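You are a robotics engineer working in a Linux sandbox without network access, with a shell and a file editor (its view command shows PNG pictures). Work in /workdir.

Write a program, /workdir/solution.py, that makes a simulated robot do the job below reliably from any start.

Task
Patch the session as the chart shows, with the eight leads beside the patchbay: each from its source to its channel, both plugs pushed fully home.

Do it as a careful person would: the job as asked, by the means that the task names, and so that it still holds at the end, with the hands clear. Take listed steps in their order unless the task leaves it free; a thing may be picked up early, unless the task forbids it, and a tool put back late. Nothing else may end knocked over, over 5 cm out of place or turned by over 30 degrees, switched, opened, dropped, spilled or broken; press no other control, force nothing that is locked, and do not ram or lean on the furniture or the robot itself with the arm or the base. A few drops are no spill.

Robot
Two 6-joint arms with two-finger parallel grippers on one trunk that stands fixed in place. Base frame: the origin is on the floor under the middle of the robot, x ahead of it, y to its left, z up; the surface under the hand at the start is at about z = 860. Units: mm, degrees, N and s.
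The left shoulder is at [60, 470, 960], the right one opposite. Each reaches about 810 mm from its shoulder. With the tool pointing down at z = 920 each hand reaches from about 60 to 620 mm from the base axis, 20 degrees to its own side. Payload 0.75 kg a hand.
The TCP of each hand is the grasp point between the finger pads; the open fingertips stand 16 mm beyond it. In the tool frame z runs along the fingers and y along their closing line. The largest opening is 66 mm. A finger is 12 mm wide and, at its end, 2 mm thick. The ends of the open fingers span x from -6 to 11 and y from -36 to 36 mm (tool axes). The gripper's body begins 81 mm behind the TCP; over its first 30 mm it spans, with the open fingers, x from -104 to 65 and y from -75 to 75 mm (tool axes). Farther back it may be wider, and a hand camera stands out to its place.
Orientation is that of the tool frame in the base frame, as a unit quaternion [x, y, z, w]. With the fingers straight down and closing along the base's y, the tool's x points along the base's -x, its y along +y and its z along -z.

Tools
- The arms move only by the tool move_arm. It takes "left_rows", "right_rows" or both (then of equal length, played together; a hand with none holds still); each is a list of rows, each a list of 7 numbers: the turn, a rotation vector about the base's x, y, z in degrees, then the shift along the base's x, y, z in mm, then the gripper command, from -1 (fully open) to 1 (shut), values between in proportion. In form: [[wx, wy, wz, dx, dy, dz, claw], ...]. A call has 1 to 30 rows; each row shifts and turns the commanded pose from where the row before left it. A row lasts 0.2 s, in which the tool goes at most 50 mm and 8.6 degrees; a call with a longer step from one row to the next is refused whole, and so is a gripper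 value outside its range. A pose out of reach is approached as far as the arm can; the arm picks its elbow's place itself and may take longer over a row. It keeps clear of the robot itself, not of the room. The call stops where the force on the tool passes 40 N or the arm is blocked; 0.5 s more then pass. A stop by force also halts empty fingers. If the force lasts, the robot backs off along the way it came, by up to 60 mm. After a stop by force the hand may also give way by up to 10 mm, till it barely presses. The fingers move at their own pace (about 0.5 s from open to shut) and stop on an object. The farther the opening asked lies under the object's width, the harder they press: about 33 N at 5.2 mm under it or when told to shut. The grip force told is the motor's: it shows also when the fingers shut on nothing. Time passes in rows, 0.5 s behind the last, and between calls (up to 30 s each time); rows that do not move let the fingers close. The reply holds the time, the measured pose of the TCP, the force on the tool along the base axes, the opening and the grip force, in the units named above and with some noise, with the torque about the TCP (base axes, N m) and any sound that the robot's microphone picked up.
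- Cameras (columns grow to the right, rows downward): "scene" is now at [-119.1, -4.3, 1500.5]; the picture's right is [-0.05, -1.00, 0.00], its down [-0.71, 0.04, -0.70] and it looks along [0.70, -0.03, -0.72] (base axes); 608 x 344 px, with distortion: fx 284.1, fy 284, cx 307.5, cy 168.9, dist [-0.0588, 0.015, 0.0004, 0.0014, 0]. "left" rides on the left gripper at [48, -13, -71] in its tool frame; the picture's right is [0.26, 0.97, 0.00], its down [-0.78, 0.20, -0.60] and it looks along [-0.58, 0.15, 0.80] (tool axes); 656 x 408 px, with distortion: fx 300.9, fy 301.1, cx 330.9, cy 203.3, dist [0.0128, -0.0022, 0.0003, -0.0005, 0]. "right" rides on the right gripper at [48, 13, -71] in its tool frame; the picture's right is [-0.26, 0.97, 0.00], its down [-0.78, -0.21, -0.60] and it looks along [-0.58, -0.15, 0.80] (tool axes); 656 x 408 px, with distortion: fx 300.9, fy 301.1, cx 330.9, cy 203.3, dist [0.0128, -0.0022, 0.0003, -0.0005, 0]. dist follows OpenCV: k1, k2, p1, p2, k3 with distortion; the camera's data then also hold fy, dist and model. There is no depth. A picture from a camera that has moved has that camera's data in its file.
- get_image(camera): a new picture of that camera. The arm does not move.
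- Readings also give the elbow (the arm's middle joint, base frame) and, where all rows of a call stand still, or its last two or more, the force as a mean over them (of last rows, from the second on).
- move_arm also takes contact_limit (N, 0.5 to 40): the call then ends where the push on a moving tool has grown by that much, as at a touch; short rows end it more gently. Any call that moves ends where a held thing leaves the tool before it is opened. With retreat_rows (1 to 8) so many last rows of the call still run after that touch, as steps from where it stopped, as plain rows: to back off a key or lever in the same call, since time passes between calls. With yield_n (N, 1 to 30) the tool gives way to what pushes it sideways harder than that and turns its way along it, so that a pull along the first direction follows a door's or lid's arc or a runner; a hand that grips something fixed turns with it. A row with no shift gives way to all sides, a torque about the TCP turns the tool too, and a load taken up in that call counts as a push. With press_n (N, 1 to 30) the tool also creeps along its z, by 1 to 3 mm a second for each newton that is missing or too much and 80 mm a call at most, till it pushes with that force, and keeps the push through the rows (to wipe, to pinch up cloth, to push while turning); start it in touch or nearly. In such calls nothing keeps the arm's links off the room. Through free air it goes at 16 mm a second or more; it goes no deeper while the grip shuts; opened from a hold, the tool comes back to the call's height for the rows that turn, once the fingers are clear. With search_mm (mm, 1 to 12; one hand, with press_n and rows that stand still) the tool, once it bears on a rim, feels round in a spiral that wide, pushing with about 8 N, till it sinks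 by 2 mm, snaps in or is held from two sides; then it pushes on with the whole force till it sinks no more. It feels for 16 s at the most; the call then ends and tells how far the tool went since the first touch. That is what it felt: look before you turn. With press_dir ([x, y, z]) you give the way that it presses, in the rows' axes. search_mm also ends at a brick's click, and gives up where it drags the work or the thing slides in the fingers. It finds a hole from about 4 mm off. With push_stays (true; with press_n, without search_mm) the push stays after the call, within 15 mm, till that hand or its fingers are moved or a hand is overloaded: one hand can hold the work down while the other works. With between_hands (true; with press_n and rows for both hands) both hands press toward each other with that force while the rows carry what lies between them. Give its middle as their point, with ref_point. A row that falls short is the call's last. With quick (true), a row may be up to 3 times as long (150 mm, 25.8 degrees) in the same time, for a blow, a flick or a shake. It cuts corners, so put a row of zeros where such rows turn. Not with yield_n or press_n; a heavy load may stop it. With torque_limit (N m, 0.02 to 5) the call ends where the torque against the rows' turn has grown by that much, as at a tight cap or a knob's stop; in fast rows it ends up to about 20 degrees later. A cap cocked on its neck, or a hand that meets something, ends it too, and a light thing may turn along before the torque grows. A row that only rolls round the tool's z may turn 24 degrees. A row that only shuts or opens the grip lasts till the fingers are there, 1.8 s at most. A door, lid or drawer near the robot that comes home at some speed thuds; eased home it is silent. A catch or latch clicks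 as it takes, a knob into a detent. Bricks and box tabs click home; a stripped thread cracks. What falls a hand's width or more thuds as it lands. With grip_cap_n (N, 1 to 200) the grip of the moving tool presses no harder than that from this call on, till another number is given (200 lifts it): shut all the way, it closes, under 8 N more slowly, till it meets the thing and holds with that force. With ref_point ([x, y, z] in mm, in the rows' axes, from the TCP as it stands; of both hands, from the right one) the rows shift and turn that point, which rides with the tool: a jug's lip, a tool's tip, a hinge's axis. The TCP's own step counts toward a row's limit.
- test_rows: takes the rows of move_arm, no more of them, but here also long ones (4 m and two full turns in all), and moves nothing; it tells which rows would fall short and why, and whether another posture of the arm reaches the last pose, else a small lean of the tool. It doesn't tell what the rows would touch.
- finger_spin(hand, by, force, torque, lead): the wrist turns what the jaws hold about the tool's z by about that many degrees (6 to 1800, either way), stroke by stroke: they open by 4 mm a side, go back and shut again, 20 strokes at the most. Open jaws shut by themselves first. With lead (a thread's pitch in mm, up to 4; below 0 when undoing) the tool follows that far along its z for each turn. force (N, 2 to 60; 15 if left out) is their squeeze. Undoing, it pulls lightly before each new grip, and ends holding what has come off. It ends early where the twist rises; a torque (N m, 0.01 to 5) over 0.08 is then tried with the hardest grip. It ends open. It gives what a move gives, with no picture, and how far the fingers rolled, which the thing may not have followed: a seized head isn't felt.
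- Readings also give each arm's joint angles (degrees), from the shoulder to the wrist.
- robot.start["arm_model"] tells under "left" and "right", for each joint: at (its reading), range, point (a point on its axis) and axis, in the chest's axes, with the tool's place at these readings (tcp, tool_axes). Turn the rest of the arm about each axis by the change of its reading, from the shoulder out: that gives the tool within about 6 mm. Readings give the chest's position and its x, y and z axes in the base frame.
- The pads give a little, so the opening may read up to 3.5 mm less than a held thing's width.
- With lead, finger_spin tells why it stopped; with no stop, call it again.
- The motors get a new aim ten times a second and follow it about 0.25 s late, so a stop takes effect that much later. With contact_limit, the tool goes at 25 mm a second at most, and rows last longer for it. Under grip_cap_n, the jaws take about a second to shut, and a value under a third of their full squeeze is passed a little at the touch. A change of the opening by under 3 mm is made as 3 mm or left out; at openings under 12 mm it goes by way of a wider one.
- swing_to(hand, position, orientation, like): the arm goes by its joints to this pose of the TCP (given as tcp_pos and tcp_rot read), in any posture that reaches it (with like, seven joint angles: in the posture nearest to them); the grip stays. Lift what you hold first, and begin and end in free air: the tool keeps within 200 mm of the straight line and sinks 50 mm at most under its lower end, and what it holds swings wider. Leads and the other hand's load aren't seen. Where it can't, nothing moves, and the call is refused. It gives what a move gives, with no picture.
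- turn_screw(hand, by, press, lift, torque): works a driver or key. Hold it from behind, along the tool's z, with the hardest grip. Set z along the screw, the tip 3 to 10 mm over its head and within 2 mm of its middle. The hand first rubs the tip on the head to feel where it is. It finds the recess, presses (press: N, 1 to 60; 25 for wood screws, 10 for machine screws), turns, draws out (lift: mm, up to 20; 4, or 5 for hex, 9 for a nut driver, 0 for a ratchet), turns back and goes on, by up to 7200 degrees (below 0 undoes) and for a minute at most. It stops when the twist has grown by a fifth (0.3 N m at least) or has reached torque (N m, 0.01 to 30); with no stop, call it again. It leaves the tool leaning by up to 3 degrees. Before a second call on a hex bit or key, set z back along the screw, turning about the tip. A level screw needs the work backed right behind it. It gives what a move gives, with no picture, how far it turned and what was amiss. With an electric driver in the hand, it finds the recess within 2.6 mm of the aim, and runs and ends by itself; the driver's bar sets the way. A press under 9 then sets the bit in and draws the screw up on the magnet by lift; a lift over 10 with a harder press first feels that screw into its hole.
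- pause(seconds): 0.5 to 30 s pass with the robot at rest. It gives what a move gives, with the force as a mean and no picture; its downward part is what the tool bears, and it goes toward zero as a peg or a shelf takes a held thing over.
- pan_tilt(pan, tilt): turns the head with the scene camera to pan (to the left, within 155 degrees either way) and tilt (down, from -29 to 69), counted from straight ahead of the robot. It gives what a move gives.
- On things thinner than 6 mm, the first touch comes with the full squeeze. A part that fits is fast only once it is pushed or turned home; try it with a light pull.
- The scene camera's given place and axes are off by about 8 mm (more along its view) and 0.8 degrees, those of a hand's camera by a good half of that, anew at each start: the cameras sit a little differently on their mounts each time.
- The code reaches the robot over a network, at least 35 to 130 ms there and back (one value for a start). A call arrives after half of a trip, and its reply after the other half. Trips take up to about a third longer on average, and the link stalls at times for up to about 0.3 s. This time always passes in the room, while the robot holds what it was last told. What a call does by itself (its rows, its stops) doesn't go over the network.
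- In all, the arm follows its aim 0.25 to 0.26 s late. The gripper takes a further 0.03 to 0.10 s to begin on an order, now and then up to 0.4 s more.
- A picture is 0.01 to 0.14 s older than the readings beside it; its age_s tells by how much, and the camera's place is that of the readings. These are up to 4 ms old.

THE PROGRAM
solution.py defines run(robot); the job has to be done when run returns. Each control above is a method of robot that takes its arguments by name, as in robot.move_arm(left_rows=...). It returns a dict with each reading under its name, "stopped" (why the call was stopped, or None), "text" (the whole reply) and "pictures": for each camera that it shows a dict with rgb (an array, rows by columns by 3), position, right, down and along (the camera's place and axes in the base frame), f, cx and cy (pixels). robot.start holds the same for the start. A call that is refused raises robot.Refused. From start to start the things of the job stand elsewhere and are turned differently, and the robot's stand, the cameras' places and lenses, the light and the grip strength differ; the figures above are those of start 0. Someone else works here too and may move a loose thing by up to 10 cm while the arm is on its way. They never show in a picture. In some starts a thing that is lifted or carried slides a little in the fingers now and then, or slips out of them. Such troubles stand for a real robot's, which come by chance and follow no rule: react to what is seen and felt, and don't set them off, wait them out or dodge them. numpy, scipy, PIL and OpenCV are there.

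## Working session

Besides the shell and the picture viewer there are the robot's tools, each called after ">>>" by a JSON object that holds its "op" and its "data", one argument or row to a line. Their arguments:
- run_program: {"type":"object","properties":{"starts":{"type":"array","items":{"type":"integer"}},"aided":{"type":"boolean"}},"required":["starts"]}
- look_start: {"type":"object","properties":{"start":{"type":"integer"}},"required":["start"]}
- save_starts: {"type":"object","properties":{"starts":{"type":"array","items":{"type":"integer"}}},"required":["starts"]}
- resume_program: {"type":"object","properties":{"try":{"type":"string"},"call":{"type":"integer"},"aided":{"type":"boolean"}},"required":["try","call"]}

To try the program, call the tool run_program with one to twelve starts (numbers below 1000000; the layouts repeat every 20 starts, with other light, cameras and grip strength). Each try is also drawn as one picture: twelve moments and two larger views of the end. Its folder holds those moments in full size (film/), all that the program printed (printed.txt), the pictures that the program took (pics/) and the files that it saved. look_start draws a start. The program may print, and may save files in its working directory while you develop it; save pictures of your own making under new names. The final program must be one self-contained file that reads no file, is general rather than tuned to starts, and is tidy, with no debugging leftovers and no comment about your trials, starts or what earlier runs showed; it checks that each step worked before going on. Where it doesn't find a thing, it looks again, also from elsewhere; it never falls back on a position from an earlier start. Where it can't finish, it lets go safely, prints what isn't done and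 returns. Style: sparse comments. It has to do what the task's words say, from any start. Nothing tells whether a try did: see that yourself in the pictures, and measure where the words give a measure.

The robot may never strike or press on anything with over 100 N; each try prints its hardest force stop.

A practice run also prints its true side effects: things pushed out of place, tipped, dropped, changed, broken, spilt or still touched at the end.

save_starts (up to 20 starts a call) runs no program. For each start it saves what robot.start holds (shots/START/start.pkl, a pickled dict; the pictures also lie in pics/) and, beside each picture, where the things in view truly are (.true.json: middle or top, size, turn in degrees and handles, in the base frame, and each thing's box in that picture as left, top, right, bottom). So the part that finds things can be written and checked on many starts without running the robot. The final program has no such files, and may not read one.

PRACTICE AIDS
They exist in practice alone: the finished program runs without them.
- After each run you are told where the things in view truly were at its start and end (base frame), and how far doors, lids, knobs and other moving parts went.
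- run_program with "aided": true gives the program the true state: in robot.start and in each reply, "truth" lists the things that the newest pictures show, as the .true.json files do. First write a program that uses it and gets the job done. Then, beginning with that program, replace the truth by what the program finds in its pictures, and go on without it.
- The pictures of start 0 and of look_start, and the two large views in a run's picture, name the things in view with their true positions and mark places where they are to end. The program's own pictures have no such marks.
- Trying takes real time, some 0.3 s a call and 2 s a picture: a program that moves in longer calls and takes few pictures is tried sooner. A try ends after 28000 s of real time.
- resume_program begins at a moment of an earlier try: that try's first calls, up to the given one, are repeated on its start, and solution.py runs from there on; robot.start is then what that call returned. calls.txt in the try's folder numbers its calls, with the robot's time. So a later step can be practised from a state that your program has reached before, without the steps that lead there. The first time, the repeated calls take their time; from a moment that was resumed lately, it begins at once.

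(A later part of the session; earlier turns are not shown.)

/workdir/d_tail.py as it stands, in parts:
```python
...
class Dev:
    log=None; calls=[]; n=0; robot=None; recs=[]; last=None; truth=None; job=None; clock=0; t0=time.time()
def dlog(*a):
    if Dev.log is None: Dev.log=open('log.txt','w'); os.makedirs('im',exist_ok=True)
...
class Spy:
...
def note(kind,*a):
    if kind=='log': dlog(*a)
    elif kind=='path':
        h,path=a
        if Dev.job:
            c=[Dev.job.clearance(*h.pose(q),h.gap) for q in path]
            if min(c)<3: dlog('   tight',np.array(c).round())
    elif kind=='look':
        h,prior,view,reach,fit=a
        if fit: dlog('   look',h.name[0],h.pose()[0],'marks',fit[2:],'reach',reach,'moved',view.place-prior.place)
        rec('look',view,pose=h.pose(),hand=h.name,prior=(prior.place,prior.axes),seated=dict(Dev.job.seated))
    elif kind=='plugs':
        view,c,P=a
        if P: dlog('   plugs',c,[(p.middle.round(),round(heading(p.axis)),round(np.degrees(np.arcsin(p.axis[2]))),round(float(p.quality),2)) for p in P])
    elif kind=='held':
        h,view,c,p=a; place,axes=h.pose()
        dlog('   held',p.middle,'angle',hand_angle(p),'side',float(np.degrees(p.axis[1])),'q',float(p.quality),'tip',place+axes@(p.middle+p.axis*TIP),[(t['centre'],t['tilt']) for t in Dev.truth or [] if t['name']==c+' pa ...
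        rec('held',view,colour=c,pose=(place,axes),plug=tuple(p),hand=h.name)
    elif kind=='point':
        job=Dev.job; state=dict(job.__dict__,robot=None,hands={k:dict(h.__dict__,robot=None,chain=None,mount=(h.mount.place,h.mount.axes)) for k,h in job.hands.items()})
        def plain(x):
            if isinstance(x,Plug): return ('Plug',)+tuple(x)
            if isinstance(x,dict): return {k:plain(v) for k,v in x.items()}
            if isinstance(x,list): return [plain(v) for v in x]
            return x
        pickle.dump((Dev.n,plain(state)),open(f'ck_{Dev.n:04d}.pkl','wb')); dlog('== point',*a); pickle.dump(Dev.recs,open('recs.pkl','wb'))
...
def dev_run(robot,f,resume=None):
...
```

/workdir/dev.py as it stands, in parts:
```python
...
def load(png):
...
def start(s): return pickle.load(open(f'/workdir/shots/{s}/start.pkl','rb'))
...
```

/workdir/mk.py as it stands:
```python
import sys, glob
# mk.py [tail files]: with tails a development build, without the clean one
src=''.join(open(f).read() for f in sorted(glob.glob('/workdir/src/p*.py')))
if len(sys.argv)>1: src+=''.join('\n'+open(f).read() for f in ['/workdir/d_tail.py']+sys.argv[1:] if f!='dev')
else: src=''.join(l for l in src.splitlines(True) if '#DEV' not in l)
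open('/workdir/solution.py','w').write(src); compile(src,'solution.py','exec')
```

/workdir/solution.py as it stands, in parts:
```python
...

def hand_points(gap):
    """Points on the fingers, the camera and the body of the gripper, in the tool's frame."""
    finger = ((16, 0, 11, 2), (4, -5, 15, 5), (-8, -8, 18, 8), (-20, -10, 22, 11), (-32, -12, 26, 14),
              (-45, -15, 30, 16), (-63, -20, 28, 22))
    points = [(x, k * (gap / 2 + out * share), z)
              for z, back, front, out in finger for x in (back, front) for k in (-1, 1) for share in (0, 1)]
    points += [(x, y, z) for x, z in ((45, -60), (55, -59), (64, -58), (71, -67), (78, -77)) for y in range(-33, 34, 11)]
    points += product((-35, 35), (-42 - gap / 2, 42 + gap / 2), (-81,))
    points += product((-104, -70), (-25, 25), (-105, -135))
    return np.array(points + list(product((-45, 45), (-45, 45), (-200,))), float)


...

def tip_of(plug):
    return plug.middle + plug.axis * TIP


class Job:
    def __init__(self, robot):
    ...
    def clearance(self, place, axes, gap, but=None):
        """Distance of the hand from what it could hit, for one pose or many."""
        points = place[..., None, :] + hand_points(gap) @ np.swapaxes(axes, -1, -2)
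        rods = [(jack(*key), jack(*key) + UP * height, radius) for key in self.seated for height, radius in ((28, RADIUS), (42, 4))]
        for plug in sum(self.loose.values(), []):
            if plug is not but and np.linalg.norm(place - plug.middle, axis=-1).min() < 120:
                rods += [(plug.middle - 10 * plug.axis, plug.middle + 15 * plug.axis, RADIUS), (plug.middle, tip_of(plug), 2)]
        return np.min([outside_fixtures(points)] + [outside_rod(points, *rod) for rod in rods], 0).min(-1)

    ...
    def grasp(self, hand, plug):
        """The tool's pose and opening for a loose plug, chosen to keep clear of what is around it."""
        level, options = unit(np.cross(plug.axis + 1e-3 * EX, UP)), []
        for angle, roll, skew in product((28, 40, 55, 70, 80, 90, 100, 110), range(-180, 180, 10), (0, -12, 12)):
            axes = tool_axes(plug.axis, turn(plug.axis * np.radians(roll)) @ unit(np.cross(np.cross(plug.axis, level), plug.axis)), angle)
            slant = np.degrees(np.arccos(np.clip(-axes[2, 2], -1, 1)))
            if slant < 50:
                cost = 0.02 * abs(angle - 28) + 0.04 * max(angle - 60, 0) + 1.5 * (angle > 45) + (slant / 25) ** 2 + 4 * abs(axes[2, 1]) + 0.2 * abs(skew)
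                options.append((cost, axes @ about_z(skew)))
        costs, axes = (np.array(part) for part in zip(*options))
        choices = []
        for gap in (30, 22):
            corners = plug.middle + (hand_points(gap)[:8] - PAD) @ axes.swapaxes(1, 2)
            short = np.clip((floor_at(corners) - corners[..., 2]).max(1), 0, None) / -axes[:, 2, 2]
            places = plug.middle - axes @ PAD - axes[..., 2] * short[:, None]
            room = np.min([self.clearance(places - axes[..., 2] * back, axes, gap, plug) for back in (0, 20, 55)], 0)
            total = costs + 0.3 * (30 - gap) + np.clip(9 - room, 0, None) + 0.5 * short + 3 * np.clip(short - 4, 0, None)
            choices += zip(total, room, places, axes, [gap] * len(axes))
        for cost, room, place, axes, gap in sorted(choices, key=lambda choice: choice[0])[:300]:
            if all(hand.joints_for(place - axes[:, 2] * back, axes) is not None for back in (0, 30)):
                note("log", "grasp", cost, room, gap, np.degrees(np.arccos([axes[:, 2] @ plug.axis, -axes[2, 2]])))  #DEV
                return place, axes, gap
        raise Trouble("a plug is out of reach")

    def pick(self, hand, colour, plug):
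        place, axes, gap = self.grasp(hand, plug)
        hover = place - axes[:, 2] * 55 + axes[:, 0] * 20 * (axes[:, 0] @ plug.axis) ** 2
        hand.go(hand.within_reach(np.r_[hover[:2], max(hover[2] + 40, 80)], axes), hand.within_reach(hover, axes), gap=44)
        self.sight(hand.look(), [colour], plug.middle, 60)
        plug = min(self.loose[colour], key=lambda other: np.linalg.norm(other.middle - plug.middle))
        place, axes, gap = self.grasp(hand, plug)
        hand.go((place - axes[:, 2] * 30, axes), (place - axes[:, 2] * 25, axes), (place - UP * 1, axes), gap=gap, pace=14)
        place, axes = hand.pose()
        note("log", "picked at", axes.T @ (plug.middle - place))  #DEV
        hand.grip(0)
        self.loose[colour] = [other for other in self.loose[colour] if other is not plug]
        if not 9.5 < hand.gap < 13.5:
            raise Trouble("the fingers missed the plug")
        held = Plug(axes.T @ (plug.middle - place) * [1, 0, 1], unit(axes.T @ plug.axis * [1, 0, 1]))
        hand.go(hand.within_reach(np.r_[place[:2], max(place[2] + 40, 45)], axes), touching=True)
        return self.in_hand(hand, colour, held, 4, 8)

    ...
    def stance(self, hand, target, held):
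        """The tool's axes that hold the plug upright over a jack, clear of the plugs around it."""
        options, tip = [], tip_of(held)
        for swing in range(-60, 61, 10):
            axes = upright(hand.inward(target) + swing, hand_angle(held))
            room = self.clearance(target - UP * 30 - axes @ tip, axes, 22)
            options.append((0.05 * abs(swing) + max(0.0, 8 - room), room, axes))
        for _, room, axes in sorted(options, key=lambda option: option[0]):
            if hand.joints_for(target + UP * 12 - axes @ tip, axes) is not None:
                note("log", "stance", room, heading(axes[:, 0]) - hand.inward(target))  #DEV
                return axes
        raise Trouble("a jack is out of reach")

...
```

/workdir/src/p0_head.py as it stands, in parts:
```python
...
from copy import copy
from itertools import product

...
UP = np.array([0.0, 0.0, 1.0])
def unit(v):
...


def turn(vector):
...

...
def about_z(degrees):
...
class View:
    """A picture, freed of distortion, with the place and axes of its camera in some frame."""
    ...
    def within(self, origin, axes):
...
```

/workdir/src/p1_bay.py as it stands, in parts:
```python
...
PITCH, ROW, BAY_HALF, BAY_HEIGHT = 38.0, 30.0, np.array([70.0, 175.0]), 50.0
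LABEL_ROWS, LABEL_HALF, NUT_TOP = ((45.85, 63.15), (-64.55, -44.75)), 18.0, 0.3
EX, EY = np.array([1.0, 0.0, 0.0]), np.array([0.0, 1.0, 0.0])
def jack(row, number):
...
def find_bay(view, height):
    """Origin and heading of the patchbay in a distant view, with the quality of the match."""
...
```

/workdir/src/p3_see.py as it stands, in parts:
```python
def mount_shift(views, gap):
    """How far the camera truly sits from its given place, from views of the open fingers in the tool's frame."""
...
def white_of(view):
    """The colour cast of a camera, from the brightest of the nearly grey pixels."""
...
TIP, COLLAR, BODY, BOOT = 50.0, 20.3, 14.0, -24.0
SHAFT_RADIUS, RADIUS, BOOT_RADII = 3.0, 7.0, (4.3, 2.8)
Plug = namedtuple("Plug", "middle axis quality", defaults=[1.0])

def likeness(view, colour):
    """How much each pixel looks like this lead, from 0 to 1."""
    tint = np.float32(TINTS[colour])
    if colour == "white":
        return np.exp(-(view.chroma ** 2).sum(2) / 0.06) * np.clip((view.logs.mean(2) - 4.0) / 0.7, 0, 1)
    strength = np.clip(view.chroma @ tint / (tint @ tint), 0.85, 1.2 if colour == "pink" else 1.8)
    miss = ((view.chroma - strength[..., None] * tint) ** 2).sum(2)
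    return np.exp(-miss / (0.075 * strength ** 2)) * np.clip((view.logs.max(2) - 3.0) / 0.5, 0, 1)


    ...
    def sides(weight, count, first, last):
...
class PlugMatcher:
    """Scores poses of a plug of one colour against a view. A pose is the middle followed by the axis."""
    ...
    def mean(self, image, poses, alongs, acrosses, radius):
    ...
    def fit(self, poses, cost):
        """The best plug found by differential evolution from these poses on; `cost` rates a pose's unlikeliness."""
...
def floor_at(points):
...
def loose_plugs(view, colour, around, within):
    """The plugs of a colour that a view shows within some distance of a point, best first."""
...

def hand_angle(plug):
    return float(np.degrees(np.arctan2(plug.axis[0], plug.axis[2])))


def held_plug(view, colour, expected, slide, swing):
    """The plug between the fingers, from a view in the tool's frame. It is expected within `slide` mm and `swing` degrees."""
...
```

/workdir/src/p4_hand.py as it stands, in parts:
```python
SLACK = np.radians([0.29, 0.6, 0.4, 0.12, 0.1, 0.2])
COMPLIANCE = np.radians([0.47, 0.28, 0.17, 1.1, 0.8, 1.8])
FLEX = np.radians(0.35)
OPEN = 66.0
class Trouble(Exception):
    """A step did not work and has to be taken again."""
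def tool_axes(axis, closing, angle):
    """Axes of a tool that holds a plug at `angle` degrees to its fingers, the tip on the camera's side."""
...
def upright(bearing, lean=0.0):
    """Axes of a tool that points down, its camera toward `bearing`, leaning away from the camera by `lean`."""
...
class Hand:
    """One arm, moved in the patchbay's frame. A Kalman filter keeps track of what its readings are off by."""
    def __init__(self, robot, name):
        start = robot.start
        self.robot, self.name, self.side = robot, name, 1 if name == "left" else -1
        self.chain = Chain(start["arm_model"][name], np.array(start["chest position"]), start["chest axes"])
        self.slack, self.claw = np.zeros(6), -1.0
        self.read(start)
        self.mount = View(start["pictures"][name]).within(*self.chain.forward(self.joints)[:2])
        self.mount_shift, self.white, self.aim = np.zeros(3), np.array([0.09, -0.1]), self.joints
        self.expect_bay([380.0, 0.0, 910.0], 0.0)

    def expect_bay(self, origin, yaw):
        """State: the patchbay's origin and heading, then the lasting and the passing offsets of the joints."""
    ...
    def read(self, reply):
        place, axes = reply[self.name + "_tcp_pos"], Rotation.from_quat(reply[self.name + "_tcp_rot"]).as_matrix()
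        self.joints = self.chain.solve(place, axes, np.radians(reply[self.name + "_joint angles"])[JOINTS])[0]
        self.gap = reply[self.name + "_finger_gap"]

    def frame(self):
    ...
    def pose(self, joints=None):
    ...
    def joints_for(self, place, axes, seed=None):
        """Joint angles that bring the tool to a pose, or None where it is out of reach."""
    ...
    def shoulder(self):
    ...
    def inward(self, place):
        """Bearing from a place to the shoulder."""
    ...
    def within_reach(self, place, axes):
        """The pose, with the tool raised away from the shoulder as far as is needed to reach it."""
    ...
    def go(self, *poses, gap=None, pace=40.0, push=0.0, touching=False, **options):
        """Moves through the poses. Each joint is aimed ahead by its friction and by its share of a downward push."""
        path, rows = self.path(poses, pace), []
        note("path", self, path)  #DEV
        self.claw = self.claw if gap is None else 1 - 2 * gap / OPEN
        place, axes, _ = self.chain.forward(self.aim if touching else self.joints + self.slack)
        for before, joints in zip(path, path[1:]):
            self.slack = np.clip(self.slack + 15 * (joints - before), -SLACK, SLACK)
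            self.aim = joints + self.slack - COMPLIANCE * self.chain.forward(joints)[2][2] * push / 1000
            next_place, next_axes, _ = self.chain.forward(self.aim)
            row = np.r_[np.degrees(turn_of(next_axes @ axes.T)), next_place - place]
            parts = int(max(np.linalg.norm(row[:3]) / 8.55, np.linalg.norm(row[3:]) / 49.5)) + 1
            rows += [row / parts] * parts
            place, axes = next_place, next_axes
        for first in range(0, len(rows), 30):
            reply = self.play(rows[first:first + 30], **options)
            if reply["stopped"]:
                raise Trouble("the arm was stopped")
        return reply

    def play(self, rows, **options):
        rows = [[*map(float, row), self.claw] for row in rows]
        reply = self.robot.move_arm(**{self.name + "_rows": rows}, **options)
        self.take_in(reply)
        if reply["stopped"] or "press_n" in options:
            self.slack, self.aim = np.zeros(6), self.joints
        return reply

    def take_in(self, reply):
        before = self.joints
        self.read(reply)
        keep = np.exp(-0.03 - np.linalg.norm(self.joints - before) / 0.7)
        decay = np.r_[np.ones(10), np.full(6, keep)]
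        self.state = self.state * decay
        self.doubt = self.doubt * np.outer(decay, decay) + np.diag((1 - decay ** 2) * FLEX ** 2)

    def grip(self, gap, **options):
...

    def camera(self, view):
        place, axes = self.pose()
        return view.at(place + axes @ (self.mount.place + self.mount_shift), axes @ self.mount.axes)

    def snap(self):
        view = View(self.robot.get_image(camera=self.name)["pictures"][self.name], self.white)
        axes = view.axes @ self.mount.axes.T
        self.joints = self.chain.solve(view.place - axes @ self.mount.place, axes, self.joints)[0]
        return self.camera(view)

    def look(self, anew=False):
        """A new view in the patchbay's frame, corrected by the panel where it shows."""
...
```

```bash
cd /workdir && rm -rf src_old && cp -r src src_old && python3 - <<'E'
import re
p='src/p4_hand.py'; s=open(p).read()
s=s.replace("COMPLIANCE = np.radians([0.47, 0.28, 0.17, 1.1, 0.8, 1.8])","COMPLIANCE = np.radians([0.4, 0.28, 0.217, 1.0, 0.53, 1.8])")
s=s.replace("""        self.slack, self.claw = np.zeros(6), -1.0
""","""        self.slack, self.claw = np.zeros(6), -1.0
        self.held, self.heard = None, ""
""")
s=s.replace("""        self.gap = reply[self.name + "_finger_gap"]
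""","""        self.gap, self.force = reply[self.name + "_finger_gap"], np.array(reply[self.name + "_contact_force"])
""")
s=s.replace("""        self.take_in(reply)
        if reply["stopped"] or "press_n" in options:
""","""        self.take_in(reply)
        if reply["stopped"]:
""")
s=s.replace("""        self.read(reply)
        keep =""","""        self.read(reply)
        self.heard += str(reply.get("heard") or "")
        keep =""")
s=s.replace("""        view = View(self.robot.get_image(camera=self.name)["pictures"][self.name], self.white)
""","""        reply = self.robot.get_image(camera=self.name)
        self.heard += str(reply.get("heard") or "")
        view = View(reply["pictures"][self.name], self.white)
""")
s=s.replace("""                raise Trouble("the arm was stopped")
        return reply
""","""                raise Trouble("the arm was stopped")
""")
s=s.replace("""    def camera(self, view):""","""    def holds(self):
        return 9.5 < self.gap < 13.5

    def tip(self):
        place, axes = self.pose()
        return place + axes @ tip_of(self.held)

    def camera(self, view):""")
open(p,'w').write(s)

p='src/p3_see.py'; s=open(p).read()
s=s.replace('''def likeness(view, colour):''','''def tip_of(plug):
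    return plug.middle + plug.axis * TIP


def likeness(view, colour):''')
s=s.replace('''def hand_angle(plug):''','''def standing_plug(view, colour, socket):
    """The plug that stands in a jack, at any depth."""
    def cost(poses):
        foot = poses[:, :3] + poses[:, 3:] * poses[:, 2:3] - socket
        return (0.02 * (np.sum(foot[:, :2] ** 2, 1) / 1.0 ** 2 + np.sum(poses[:, 3:5] ** 2, 1) / 0.05 ** 2)
                + 0.1 * np.clip(COLLAR - 2 - poses[:, 2], 0, None))

    random = np.random.default_rng(0)
    axes = unit(random.normal(0, 0.04, (1500, 3)) - UP)
    middles = socket - axes * random.uniform(COLLAR - 2, TIP, (1500, 1)) + random.normal(0, 1, (1500, 3))
    return PlugMatcher(view, colour).fit(np.c_[middles, axes], cost)


def hand_angle(plug):''')
open(p,'w').write(s)
E
cat > src/p5_job.py <<'E'


CHART = {"red": (1, 3), "blue": (2, 1), "yellow": (3, 5), "green": (4, 2),
         "orange": (5, 7), "white": (6, 4), "purple": (7, 8), "pink": (8, 6)}
JACKS = list(product(("source", "channel"), range(1, 9)))
PAD = np.array([5.5, 0.0, 9.0])
GRIP_ANGLE, PARKED_DEPTH, HOME_DEPTH = 28.0, 17.0, TIP - COLLAR
SURE = 0.43


def gripped(angle, middle=np.array([4.0, 0.0, 10.0])):
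    return Plug(middle, np.array([np.sin(np.radians(angle)), 0.0, np.cos(np.radians(angle))]))


def hand_points(gap):
    """Points on the fingers, the camera and the body of the gripper, in the tool's frame."""
    finger = ((16, 0, 11, 2), (4, -5, 15, 5), (-8, -8, 18, 8), (-20, -10, 22, 11), (-32, -12, 26, 14),
              (-45, -15, 30, 16), (-63, -20, 28, 22))
    points = [(x, k * (gap / 2 + out * share), z)
              for z, back, front, out in finger for x in (back, front) for k in (-1, 1) for share in (0, 1)]
    points += [(x, y, z) for x, z in ((45, -60), (55, -59), (64, -58), (71, -67), (78, -77)) for y in range(-33, 34, 11)]
    points += product((-35, 35), (-42 - gap / 2, 42 + gap / 2), (-81,))
    points += product((-104, -70), (-25, 25), (-105, -135))
    return np.array(points + list(product((-45, 45), (-45, 45), (-200,))), float)


def outside_rod(points, first, last, radius):
    share = np.clip((points - first) @ (last - first) / np.sum((last - first) ** 2), 0, 1)
    return np.linalg.norm(points - first - share[..., None] * (last - first), axis=-1) - radius


def outside_fixtures(points):
    """Distance from the patchbay's sides, the chart behind it and the things at the back; floors may be touched."""
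    x, y, z = np.moveaxis(points, -1, 0)
    bay = np.max([np.abs(x) - BAY_HALF[0], np.abs(y) - BAY_HALF[1], np.where(z > -1.5, z + 8, z)], 0)
    chart = np.max([0.3 * (z + BAY_HEIGHT) - 0.95 * (x - 85), y - 250, -200 - y, z - 250], 0)
    return np.min([bay, chart, np.maximum(200 - x, z - 45), z + BAY_HEIGHT + 10], 0)


def goals_of(colour):
    return list(zip(("source", "channel"), CHART[colour]))


def route(colour, side, seated, reach):
    """The cheapest way for a lead that lies on one side: its cost and, plug by plug, the first jack and the goal.

    A plug that one hand can't bring to its goal is stood loosely in a free jack, from where it is taken on.
    The first plug stays near its own side, so that the second isn't dragged onto the panel."""
    standing, goals = [key for key in seated if seated[key] == colour], goals_of(colour)
    free = [key for key in JACKS if key not in seated and side in reach[key]]
    spots = {key: jack(*key) for key in JACKS}
    crowd = {key: sum(abs(key[1] - other[1]) + (key[0] != other[0]) <= 1 for other in seated) for key in JACKS}

    def stops(index, goal):
        options = []
        for key in standing[index:index + 1] or free:
            drag = max(57 - side * spots[key][1], 0) / 45 if index == 0 else 0
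            if key == goal:
                options.append((drag, key))
            elif key not in goals and reach[key] & reach[goal]:
                way = abs(spots[key][1] - spots[goal][1]) / 400
                options.append((drag + 1.5 + way + 0.25 * crowd[key] + 0.3 * (key[0] == "source"), key))
        return sorted(options)[:2]

    return min(((cost + more + 8 * (first == second), [(first, one), (second, other)])
                for one, other in (goals, goals[::-1]) for cost, first in stops(0, one) for more, second in stops(1, other)),
               default=(50, None))


def working_order(places, reach):
    """The order of the leads, given by their distances to the left: inner ones first, unless free jacks would run out."""
    @lru_cache(None)
    def best(left):
        seated = {key: colour for colour in places if colour not in left for key in goals_of(colour)}
        options = []
        for colour in left:
            between = sum(0 < places[other] / places[colour] < 1 for other in left)
            cost, rest = best(tuple(other for other in left if other != colour))
            options.append((cost + 4 * between + route(colour, np.sign(places[colour]), seated, reach)[0], (colour,) + rest))
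        return min(options, default=(0, ()))

    return best(tuple(places))[1]
E
cat > src/p6_job.py <<'E'


class Job:
    def __init__(self, robot):
        self.robot = robot
        self.hands = {1: Hand(robot, "left"), -1: Hand(robot, "right")}
        self.loose = {colour: [] for colour in CHART}
        self.seated, self.home, self.reach, self.working = {}, set(), {}, None

    def clearance(self, place, axes, gap, but=None):
        """Distance of the hand from what it could hit, for one pose or many."""
        points = place[..., None, :] + hand_points(gap) @ np.swapaxes(axes, -1, -2)
        rods = [(jack(*key), jack(*key) + UP * (height + 13 * (key not in self.home)), radius)
                for key in self.seated if key is not but for height, radius in ((28, RADIUS), (42, 4))]
        for plug in sum(self.loose.values(), []):
            if plug is not but and np.linalg.norm(place - plug.middle, axis=-1).min() < 120:
                rods += [(plug.middle - 10 * plug.axis, plug.middle + 15 * plug.axis, RADIUS), (plug.middle, tip_of(plug), 2)]
        return np.min([outside_fixtures(points)] + [outside_rod(points, *rod) for rod in rods], 0).min(-1)

    def set_out(self):
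        for hand in self.hands.values():
            hand.go((hand.shoulder() + about_z(-15 * hand.side) @ [210, 0, 150], upright(180)), gap=OPEN)
        origin, yaw, quality = find_bay(View(self.robot.get_image(camera="scene")["pictures"]["scene"]), 910)
        note("log", "bay", origin, yaw, quality)  #DEV
        for hand in self.hands.values():
            hand.expect_bay(origin, yaw)
            views = [hand.snap()]
            hand.go(hand.within_reach(np.array([-30, hand.side * 300, 130]), upright(180, -15)))
            views.append(hand.snap())
            shift = mount_shift([view.at(hand.mount.place, hand.mount.axes) for view in views], hand.gap)
            note("log", "mount", shift)  #DEV
            hand.mount_shift = shift
            hand.go(hand.within_reach(np.array([-20, hand.side * 160, 120]), upright(hand.side * 80, -10)))
            hand.white = hand.white + white_of(hand.look(anew=True))
            for distance in (275, 430):
                self.survey(hand, np.array([10, hand.side * distance, -43]), CHART)
        self.reach = {key: {side for side, hand in self.hands.items() if self.stance(hand, key, gripped(GRIP_ANGLE - 2), (0,)) is not None}
                      for key in JACKS}

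    def use(self, hand):
        """Takes the other hand out of the way."""
        other = self.hands[-hand.side]
        if other.side * other.pose()[0][1] < 290:
            self.rest(other)
        return hand

    def rest(self, hand):
        hand.go(hand.within_reach(np.array([-50, hand.side * 350, 170]), upright(hand.side * 140)), pace=48)

    def survey(self, hand, spot, colours, bearing=180):
        options = []
        for swing, lean in product(range(-120, 121, 30), (-15, 5)):
            axes = upright(bearing + swing, lean)
            place = spot - axes @ [-24, 0, 150]
            options.append((abs(swing) / 30 + (lean > 0) + max(25 - self.clearance(place, axes, OPEN), 0), place, axes))
        for _, place, axes in sorted(options, key=lambda option: option[0]):
            if hand.joints_for(place, axes) is not None:
                hand.go((place, axes), gap=OPEN, pace=48)
                return self.sight(hand.look(), colours, spot, 170)
        return []

    def sight(self, view, colours, around, within):
        """Notes the loose plugs that a view shows, and returns them."""
        seen = []
        for colour in colours:
            fresh = [plug for plug in loose_plugs(view, colour, around, within) if plug.quality > SURE
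                     and all(outside_rod(plug.middle, jack(*key), jack(*key) + UP * TIP, 10) > 0 for key in self.seated)]
            note("plugs", view, colour, fresh)  #DEV
            old = [plug for plug in self.loose[colour]
                   if all(np.linalg.norm(plug.middle - new.middle) > 18 for new in fresh)]
            self.loose[colour] = (fresh + old)[:2 - len(self.standing(colour))]
            seen += [plug for plug in self.loose[colour] if any(plug is new for new in fresh)]
        return seen

    def standing(self, colour):
        return [key for key in self.seated if self.seated[key] == colour]

    def nearest_hand(self, spot):
        return min(self.hands.values(), key=lambda hand: np.linalg.norm(hand.shoulder() - spot) - hand.side * spot[1])

    def find(self, colour):
        """A loose plug of this lead. Where the lead has been handled, it is looked for anew."""
        known, standing = self.loose[colour], self.standing(colour)
        if len(known) == 2:
            return min(known, key=lambda plug: abs(plug.middle[1]))
        guess = known[0].middle if known else np.array([0, 280 * np.sign(self.sides[colour]), -43])
        spots = [np.array([x, y, 7 + floor_at([x, y])]) for x in (-70, 20, 110) for y in range(-500, 501, 125) if x < 100 or abs(y) > 200]
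        if standing:
            anchor = jack(*standing[0])
            away = (guess - anchor) * [1, 1, 0]
            guess = guess - unit(away) * max(np.linalg.norm(away) - 250, 0)
            spots = [spot for spot in spots if np.linalg.norm((spot - anchor)[:2]) < 380]
        for spot in [guess] + sorted(spots, key=lambda spot: np.linalg.norm(spot - guess)):
            hand = self.use(self.nearest_hand(spot))
            seen = self.survey(hand, spot, [colour], hand.side * 120)
            if seen:
                return seen[0]
        raise Trouble("a plug can't be found")

    def grasp(self, hand, plug):
        """The tool's pose and opening for a loose plug, chosen to keep clear of what is around it."""
        level, options = unit(np.cross(plug.axis + 1e-3 * EX, UP)), []
        level = unit(np.cross(np.cross(plug.axis, level), plug.axis))
        for angle, roll, skew in product((28, 40, 55, 70, 80, 90, 100, 110), range(-180, 180, 10), (0, -12, 12)):
            axes = tool_axes(plug.axis, turn(plug.axis * np.radians(roll)) @ level, angle)
            slant = np.degrees(np.arccos(np.clip(-axes[2, 2], -1, 1)))
            if slant < 50:
                cost = 0.02 * abs(angle - 28) + (slant / 20) ** 2 + 4 * abs(axes[2, 1]) + 0.2 * abs(skew)
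                options.append((cost, axes @ about_z(skew)))
        costs, axes = (np.array(part) for part in zip(*options))
        choices = []
        for gap in (30, 22):
            corners = plug.middle + (hand_points(gap)[:8] - PAD) @ axes.swapaxes(1, 2)
            short = np.clip((floor_at(corners) - corners[..., 2]).max(1), 0, None) / -axes[:, 2, 2]
            places = plug.middle - axes @ PAD - axes[..., 2] * short[:, None]
            room = np.min([self.clearance(places - axes[..., 2] * back, axes, gap, plug) for back in (0, 20, 55)], 0)
            total = costs + 0.3 * (30 - gap) + np.clip(9 - room, 0, None) + 0.5 * short + 3 * np.clip(short - 4, 0, None)
            choices += zip(total, room, places, axes, [gap] * len(axes))
        for cost, room, place, axes, gap in sorted(choices, key=lambda choice: choice[0])[:300]:
            if all(hand.joints_for(place - axes[:, 2] * back, axes) is not None for back in (0, 30)):
                note("log", "grasp", cost, room, gap, np.degrees(np.arccos([axes[:, 2] @ plug.axis, -axes[2, 2]])))  #DEV
                return place, axes, gap
        raise Trouble("a plug is out of reach")

    def pick(self, hand, colour, plug):
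        place, axes, gap = self.grasp(hand, plug)
        hover = place - axes[:, 2] * 55 + axes[:, 0] * 20 * (axes[:, 0] @ plug.axis) ** 2
        hand.go(hand.within_reach(np.r_[hover[:2], max(hover[2] + 50, 100)], axes), hand.within_reach(hover, axes), gap=44)
        seen = self.sight(hand.look(), [colour], plug.middle, 60)
        if not seen:
            self.loose[colour] = [other for other in self.loose[colour] if other is not plug]
            raise Trouble("a plug is not where it was")
        plug = min(seen, key=lambda other: np.linalg.norm(other.middle - plug.middle))
        place, axes, gap = self.grasp(hand, plug)
        hand.go((place - axes[:, 2] * 30, axes), (place - axes[:, 2] * 25, axes), (place - UP * 1, axes), gap=gap, pace=14)
        self.loose[colour] = [other for other in self.loose[colour] if other is not plug]
        self.take_up(hand, colour, plug, 45)

    def take_up(self, hand, colour, plug, height):
        place, axes = hand.pose()
        note("log", "picked at", axes.T @ (plug.middle - place))  #DEV
        hand.grip(0)
        if not hand.holds():
            raise Trouble("the fingers missed the plug")
        hand.held = Plug(axes.T @ (plug.middle - place) * [1, 0, 1], unit(axes.T @ plug.axis * [1, 0, 1]))
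        hand.go(hand.within_reach(place + UP * 20, axes), hand.within_reach(np.r_[place[:2], max(place[2] + 40, height)], axes), touching=True, pace=25)
        self.inspect(hand, colour, 4, 8)

    def inspect(self, hand, colour, slide, swing):
        """Measures anew how the plug sits in the fingers."""
        if not hand.holds():
            raise Trouble("the plug has slipped out")
        view = hand.look().within(*hand.pose())
        held = held_plug(view, colour, hand.held, slide, swing)
        note("held", hand, view, colour, held)  #DEV
        hand.held = held

    def straighten(self, hand, colour, near):
        """Brings the plug near the line of the fingers: it is laid on the panel's front edge and the hand rocks back."""
        held, options = hand.held, []
        leans = np.linspace(np.clip(90 - hand_angle(held), -20, 75), 90 - GRIP_ANGLE + 2, 5)
        for k in range(-3, 4):
            spot = np.array([-57, k * PITCH, RADIUS - 2])
            crowd = sum(("channel", n) in self.seated for n in (4 - k, 5 - k))
            poses = [(spot - upright(0, -lean) @ held.middle, upright(0, -lean)) for lean in leans]
            options.append((crowd + abs(spot[1] - near) / 60, poses))
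        for _, poses in sorted(options, key=lambda option: option[0]):
            place, axes = poses[0]
            if all(hand.joints_for(*pose) is not None for pose in poses + [(place + UP * 60, axes)]):
                break
        else:
            raise Trouble("the panel is out of reach")
        hand.go((place + UP * 60, axes), (place + UP * 14, axes))
        hand.go(poses[0], poses[0], *poses, push=4, pace=10, grip_cap_n=12)
        place, axes = poses[-1]
        hand.go((place + UP * 8, axes), (place + UP * 50, axes), touching=True, pace=25, grip_cap_n=200)
        hand.held = gripped(GRIP_ANGLE, held.middle)

    def stance(self, hand, key, held, swings=range(-60, 61, 10)):
        """The bearing from which the hand holds a plug upright in a jack, clear of the plugs around it, or None."""
        options, target = [], jack(*key)
        for swing in swings:
            bearing = hand.inward(target) + swing
            room = self.clearance(*poised(held, bearing, target - UP * HOME_DEPTH), 24, key)
            options.append((0.05 * abs(swing) + max(0.0, 8 - room), bearing))
        for _, bearing in sorted(options):
            if all(hand.joints_for(*poised(held, bearing, target + UP * z)) is not None for z in (25, -36)):
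                return bearing
        return None

    def insert(self, hand, colour, key, height):
        target, bearing = jack(*key), self.stance(hand, key, hand.held)
        if bearing is None:
            self.reach[key] = self.reach[key] - {hand.side}
            raise Trouble("a jack is out of reach")

        def at(z):
            return poised(hand.held, bearing, target + UP * z)

        here = hand.tip()
        climb = [hand.within_reach(*poised(hand.held, bearing, np.r_[(2 * here[:2] + target[:2]) / 3, height]))]
        hand.go(*climb, hand.within_reach(*at(height)), hand.within_reach(*at(24)))
        self.inspect(hand, colour, 3, 6)
        if not 15 < hand_angle(hand.held) < 42:
            raise Trouble("the plug sits askew in the fingers")
        hand.go(at(9), pace=10)
        for _ in range(8):
            hand.look()
            off = hand.tip() - target
            note("tip", hand, colour, key)  #DEV
            if off[2] < -4:
                break
            if off[2] > 6 or np.linalg.norm(off[:2]) > 1.6:
                hand.go(at(3.5), pace=10, touching=off[2] < 1)
            else:
                hand.go(at(-9), pace=7)
        else:
            raise Trouble("the plug doesn't enter")
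        hand.heard = ""
        hand.go(at(-PARKED_DEPTH), pace=5, push=7, touching=True)
        hand.look()
        note("tip", hand, colour, key)  #DEV
        home = key in goals_of(colour) and self.press(hand, colour, key, at)
        hand.go(at(hand.tip()[2] - target[2]), touching=True)
        self.seated[key] = colour
        if home:
            self.home.add(key)
        self.let_go(hand)

    def press(self, hand, colour, key, at):
        """Pushes the plug home, harder each time; tells whether it got there."""
        push = 18
        for force in (27, 31, 34, 36, 37):
            depth = min(NUT_TOP - hand.tip()[2] + 7, HOME_DEPTH + 2)
            hand.go(at(-depth + 4), at(-depth), pace=10, push=push, touching=True)
            hand.look()
            note("tip", hand, colour, key)  #DEV
            if "snap" in hand.heard:
                return True
            push += np.clip(force - np.linalg.norm(hand.force), 0, 8)
        return False

    def let_go(self, hand):
        hand.grip(28)
        hand.held = None
        place, axes = hand.pose()
        back = place - axes[:, 2] * 55
        hand.go((place - axes[:, 2] * 20, axes), hand.within_reach(back, axes), hand.within_reach(np.r_[back[:2], 140], axes))

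    def pull(self, hand, colour, key):
        """Takes a plug out of the jack in which it stands."""
        held, target = gripped(GRIP_ANGLE + 2, PAD), jack(*key)
        bearing = self.stance(hand, key, held)
        place, axes = poised(held, bearing, target - UP * PARKED_DEPTH)
        hover = place - axes[:, 2] * 45
        hand.go(hand.within_reach(np.r_[hover[:2], 150], axes), hand.within_reach(hover, axes), gap=32, pace=48)
        view = hand.look()
        plug = standing_plug(view, colour, target)
        note("plugs", view, colour, [plug])  #DEV
        if plug.quality < 0.2:
            del self.seated[key]
            raise Trouble("a plug has left its jack")
        place = plug.middle - axes @ PAD
        hand.go((place - axes[:, 2] * 22, axes), (place, axes), pace=14)
        del self.seated[key]
        self.take_up(hand, colour, plug, 0)

    def advance(self, colour):
        """Moves one plug of the lead a stage on."""
        standing = self.standing(colour)
        hand = next((hand for hand in self.hands.values() if hand.held), None)
        if hand is None and len(standing) < 2:
            plug = self.find(colour)
            hand = self.use(self.nearest_hand(plug.middle))
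            way = route(colour, hand.side, self.seated, self.reach)[1]
            if way is None or way[len(standing)][0] in self.seated:
                hand = None
            else:
                self.pick(hand, colour, plug)
        if hand is None:
            key, goal = min(((key, goal) for key in standing for goal in goals_of(colour)
                             if key not in self.home and (goal == key or goal not in self.seated) and self.reach[key] & self.reach[goal]),
                            key=lambda move: (len(self.reach[move[0]] & self.reach[move[1]]), np.linalg.norm(jack(*move[0]) - jack(*move[1]))))
            hand = self.use(min((self.hands[side] for side in self.reach[key] & self.reach[goal]),
                                key=lambda hand: np.linalg.norm(hand.shoulder() - jack(*goal))))
            self.pull(hand, colour, key)
            return self.insert(hand, colour, goal, 90)
        way = route(colour, hand.side, self.seated, self.reach)[1]
        note("log", "route", way)  #DEV
        key = way[len(standing)][0]
        if not 18 < hand_angle(hand.held) < 38:
            self.straighten(hand, colour, jack(*standing[0])[1] + hand.side * 80 if standing else hand.side * 114)
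        self.insert(hand, colour, key, 90 if standing else 60)

    def recover(self):
        for hand in self.hands.values():
            if not hand.holds():
                hand.held = None
            place, axes = hand.pose()
            if place[2] < 100:
                hand.go(hand.within_reach(np.r_[place[:2], max(place[2] + 35, 95)], axes), gap=None if hand.held else 30)

    def patch(self, colour):
        for _ in range(10):
            if self.home.issuperset(goals_of(colour)):
                return
            try:
                self.advance(colour)
            except Trouble as trouble:
                note("log", "TROUBLE", trouble)  #DEV
                self.recover()
            note("point", colour, self.seated, self.home)  #DEV

    def plan(self):
        self.sides = {colour: np.mean([plug.middle[1] for plug in plugs]) for colour, plugs in self.loose.items() if plugs}
        self.order = working_order(self.sides, self.reach)
        note("log", "order", self.order, self.reach)  #DEV
E
python3 - <<'E'
p='/workdir/src/p5_job.py'; s=open(p).read()
s=s.replace('''def hand_points(gap):''','''def poised(held, bearing, tip):
    """The tool's pose that holds a plug upright with its tip at a point."""
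    axes = upright(bearing, hand_angle(held))
    return tip - axes @ tip_of(held), axes


def hand_points(gap):''')
open(p,'w').write(s)
p='/workdir/src/p0_head.py'; s=open(p).read()
s=s.replace("from itertools import product","from functools import lru_cache\nfrom itertools import product")
open(p,'w').write(s)
p='/workdir/d_tail.py'; s=open(p).read()
s=s.replace("""    elif kind=='point':""","""    elif kind=='tip':
        h,c,key=a; p,A=h.pose(); o,F,_=h.frame(); T=[t for t in Dev.truth or [] if t['name']==c+' patch plug']
        t=min(T,key=lambda t:np.linalg.norm(t['centre']-(o+F@p))) if T else None
        dlog('T',key,'tip',h.tip()-jack(*key),'lean',np.degrees((A@h.held.axis)[:2]),t and (t['centre'],t['tilt']))
    elif kind=='point':""")
s=s.replace("if isinstance(x,list): return [plain(v) for v in x]","if isinstance(x,list): return [plain(v) for v in x]")
open(p,'w').write(s)
E
cat > t20.py <<'E'
from dev import *
bays=pickle.load(open('bays.pkl','rb'))
class Rb:
    def __init__(s,st): s.start=st
sh=lambda k:k[0][0].upper()+str(k[1])
for s in range(20):
    job=Job(Rb(start(s))); o,yaw,_,_=bays[s]
    for h in job.hands.values(): h.expect_bay(o,yaw)
    reach={key:{side for side,hand in job.hands.items() if job.stance(hand,key,gripped(GRIP_ANGLE-2),(0,)) is not None} for key in JACKS}
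    places=dict(red=250,orange=320,yellow=390,purple=460,blue=-220,white=-290,green=-360,pink=-430)
    t=time.time(); order=working_order(places,reach); t=time.time()-t; seated={}; out=[]
    for c in order:
        cost,way=route(c,np.sign(places[c]),seated,reach); seated.update({k:c for k in goals_of(c)})
        out.append(c[:3]+':'+','.join(sh(a) if a==b else sh(a)+'>'+sh(b) for a,b in way))
    print(s,'%.1f'%t,' '.join(out))
E
python3 t20.py
```

```text
0 0.1 blu:C6>S2,C3>C1 red:C3,S1 whi:S6,C4 gre:C7>C2,S4 ora:S5,C7 pin:C6,S8 yel:S3,C5 pur:S7,C8
1 0.1 red:C3,S1 ora:S5,C7 yel:S3,C5 pur:C2>C8,C6>S7 blu:C6>S2,C1 whi:S6,C4 gre:S4,C2 pin:C6,S8
2 0.1 blu:C6>S2,C3>C1 red:C3,S1 whi:S6,C4 gre:C7>C2,S4 ora:S5,C7 pin:C6,S8 yel:S3,C5 pur:S7,C8
3 0.1 blu:C6>S2,C3>C1 red:C3,S1 whi:S6,C4 gre:C7>C2,S4 ora:S5,C7 pin:C6,S8 yel:S3,C5 pur:S7,C8
4 0.1 blu:C6>S2,C3>C1 red:C3,S1 whi:S6,C4 gre:C7>C2,S4 ora:S5,C7 pin:C6,S8 yel:S3,C5 pur:S7,C8
5 0.1 red:C3,S1 ora:C1>C7,C2>S5 yel:C1>C5,C2>S3 pur:C1>S7,C2>C8 blu:C6>S2,C1 whi:S6,C4 gre:S4,C2 pin:C6,S8
6 0.1 red:C3,S1 ora:C2>C7,C4>S5 yel:S3,C4>C5 pur:C2>C8,C4>S7 blu:C6>S2,C1 whi:S6,C4 gre:S4,C2 pin:C6,S8
7 0.1 red:C3,S1 ora:C2>C7,C4>S5 yel:S3,C4>C5 pur:C2>C8,C4>S7 blu:C6>S2,C1 whi:S6,C4 gre:S4,C2 pin:C6,S8
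8 0.1 blu:C6>C1,C4>S2 gre:C6>C2,C4>S4 red:C3,S1 ora:S5,C7 yel:S3,C5 pur:C4>C8,C6>S7 whi:S6,C4 pin:C6,S8
9 0.1 red:C3,S1 ora:C2>C7,C4>S5 yel:S3,C4>C5 pur:C2>C8,C4>S7 blu:C6>S2,C1 whi:S6,C4 gre:S4,C2 pin:C6,S8
10 0.1 blu:C6>S2,C3>C1 red:C3,S1 ora:S5,C7 yel:S3,C5 pur:C4>C8,S7 whi:S6,C4 gre:C6>C2,S4 pin:C6,S8
11 0.1 blu:C6>S2,C3>C1 red:C3,S1 whi:S6,C4 gre:C7>C2,S4 ora:S5,C7 pin:C6,S8 yel:S3,C5 pur:S7,C8
12 0.1 blu:C6>S2,C1 red:C3,S1 ora:S5,C7 whi:S6,C4 yel:S3,C5 pur:C2>C8,S7 gre:S4,C2 pin:C6,S8
13 0.1 red:C3,S1 ora:C2>C7,C4>S5 yel:S3,C4>C5 pur:C2>C8,C4>S7 blu:C6>S2,C1 whi:S6,C4 gre:S4,C2 pin:C6,S8
14 0.1 blu:C6>S2,C3>C1 red:C3,S1 whi:S6,C4 gre:C7>C2,S4 ora:S5,C7 pin:C6,S8 yel:S3,C5 pur:S7,C8
15 0.1 red:C3,S1 ora:S5,C7 yel:S3,C5 pur:C2>C8,C6>S7 blu:C6>S2,C1 whi:S6,C4 gre:S4,C2 pin:C6,S8
16 0.1 blu:C6>S2,C2>C1 red:C3,S1 ora:S5,C7 whi:S6,C4 yel:S3,C5 pur:C2>S7,C8 gre:S4,C2 pin:C6,S8
17 0.1 red:C3,S1 ora:C2>C7,C5>S5 yel:S3,C5 pur:C2>C8,C4>S7 blu:C6>S2,C1 whi:S6,C4 gre:S4,C2 pin:C6,S8
18 0.1 red:C3,S1 ora:C2>C7,C4>S5 yel:S3,C4>C5 pur:C2>C8,C4>S7 blu:C6>S2,C1 whi:S6,C4 gre:S4,C2 pin:C6,S8
19 0.1 red:C3,S1 ora:C2>C7,C4>S5 yel:S3,C4>C5 pur:C2>C8,C4>S7 blu:C6>S2,C1 whi:S6,C4 gre:S4,C2 pin:C6,S8
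```

```bash
cd /workdir && python3 - <<'E'
p='/workdir/src/p5_job.py'; s=open(p).read()
s=s.replace("drag = max(57 - side * spots[key][1], 0) / 45 if index == 0 else 0","drag = np.interp(side * spots[key][1], (-133, 57, 133), (4.3, 0.1, 0)) if index == 0 else 0")
open(p,'w').write(s)
p='/workdir/d_tail.py'; s=open(p).read()
s=s.replace("""    if kind=='log': dlog(*a)""","""    if kind=='log':
        dlog(*a)
        if a[0]=='TROUBLE':
            Dev.troubles+=1
            if Dev.troubles>=Dev.most: raise RuntimeError('enough troubles')""")
s=s.replace("log=None; calls=[]","troubles=0; most=99; log=None; calls=[]")
open(p,'w').write(s)
E
cat > e.py <<'E'
def exp(job):
    Dev.most=3
    job.set_out(); job.plan(); note('point')
    for colour in job.order[:2]: job.patch(colour)
    print(job.seated,job.home)
def run(robot): dev_run(robot,exp)
E
python3 mk.py e.py
```

```text
(no output)
```

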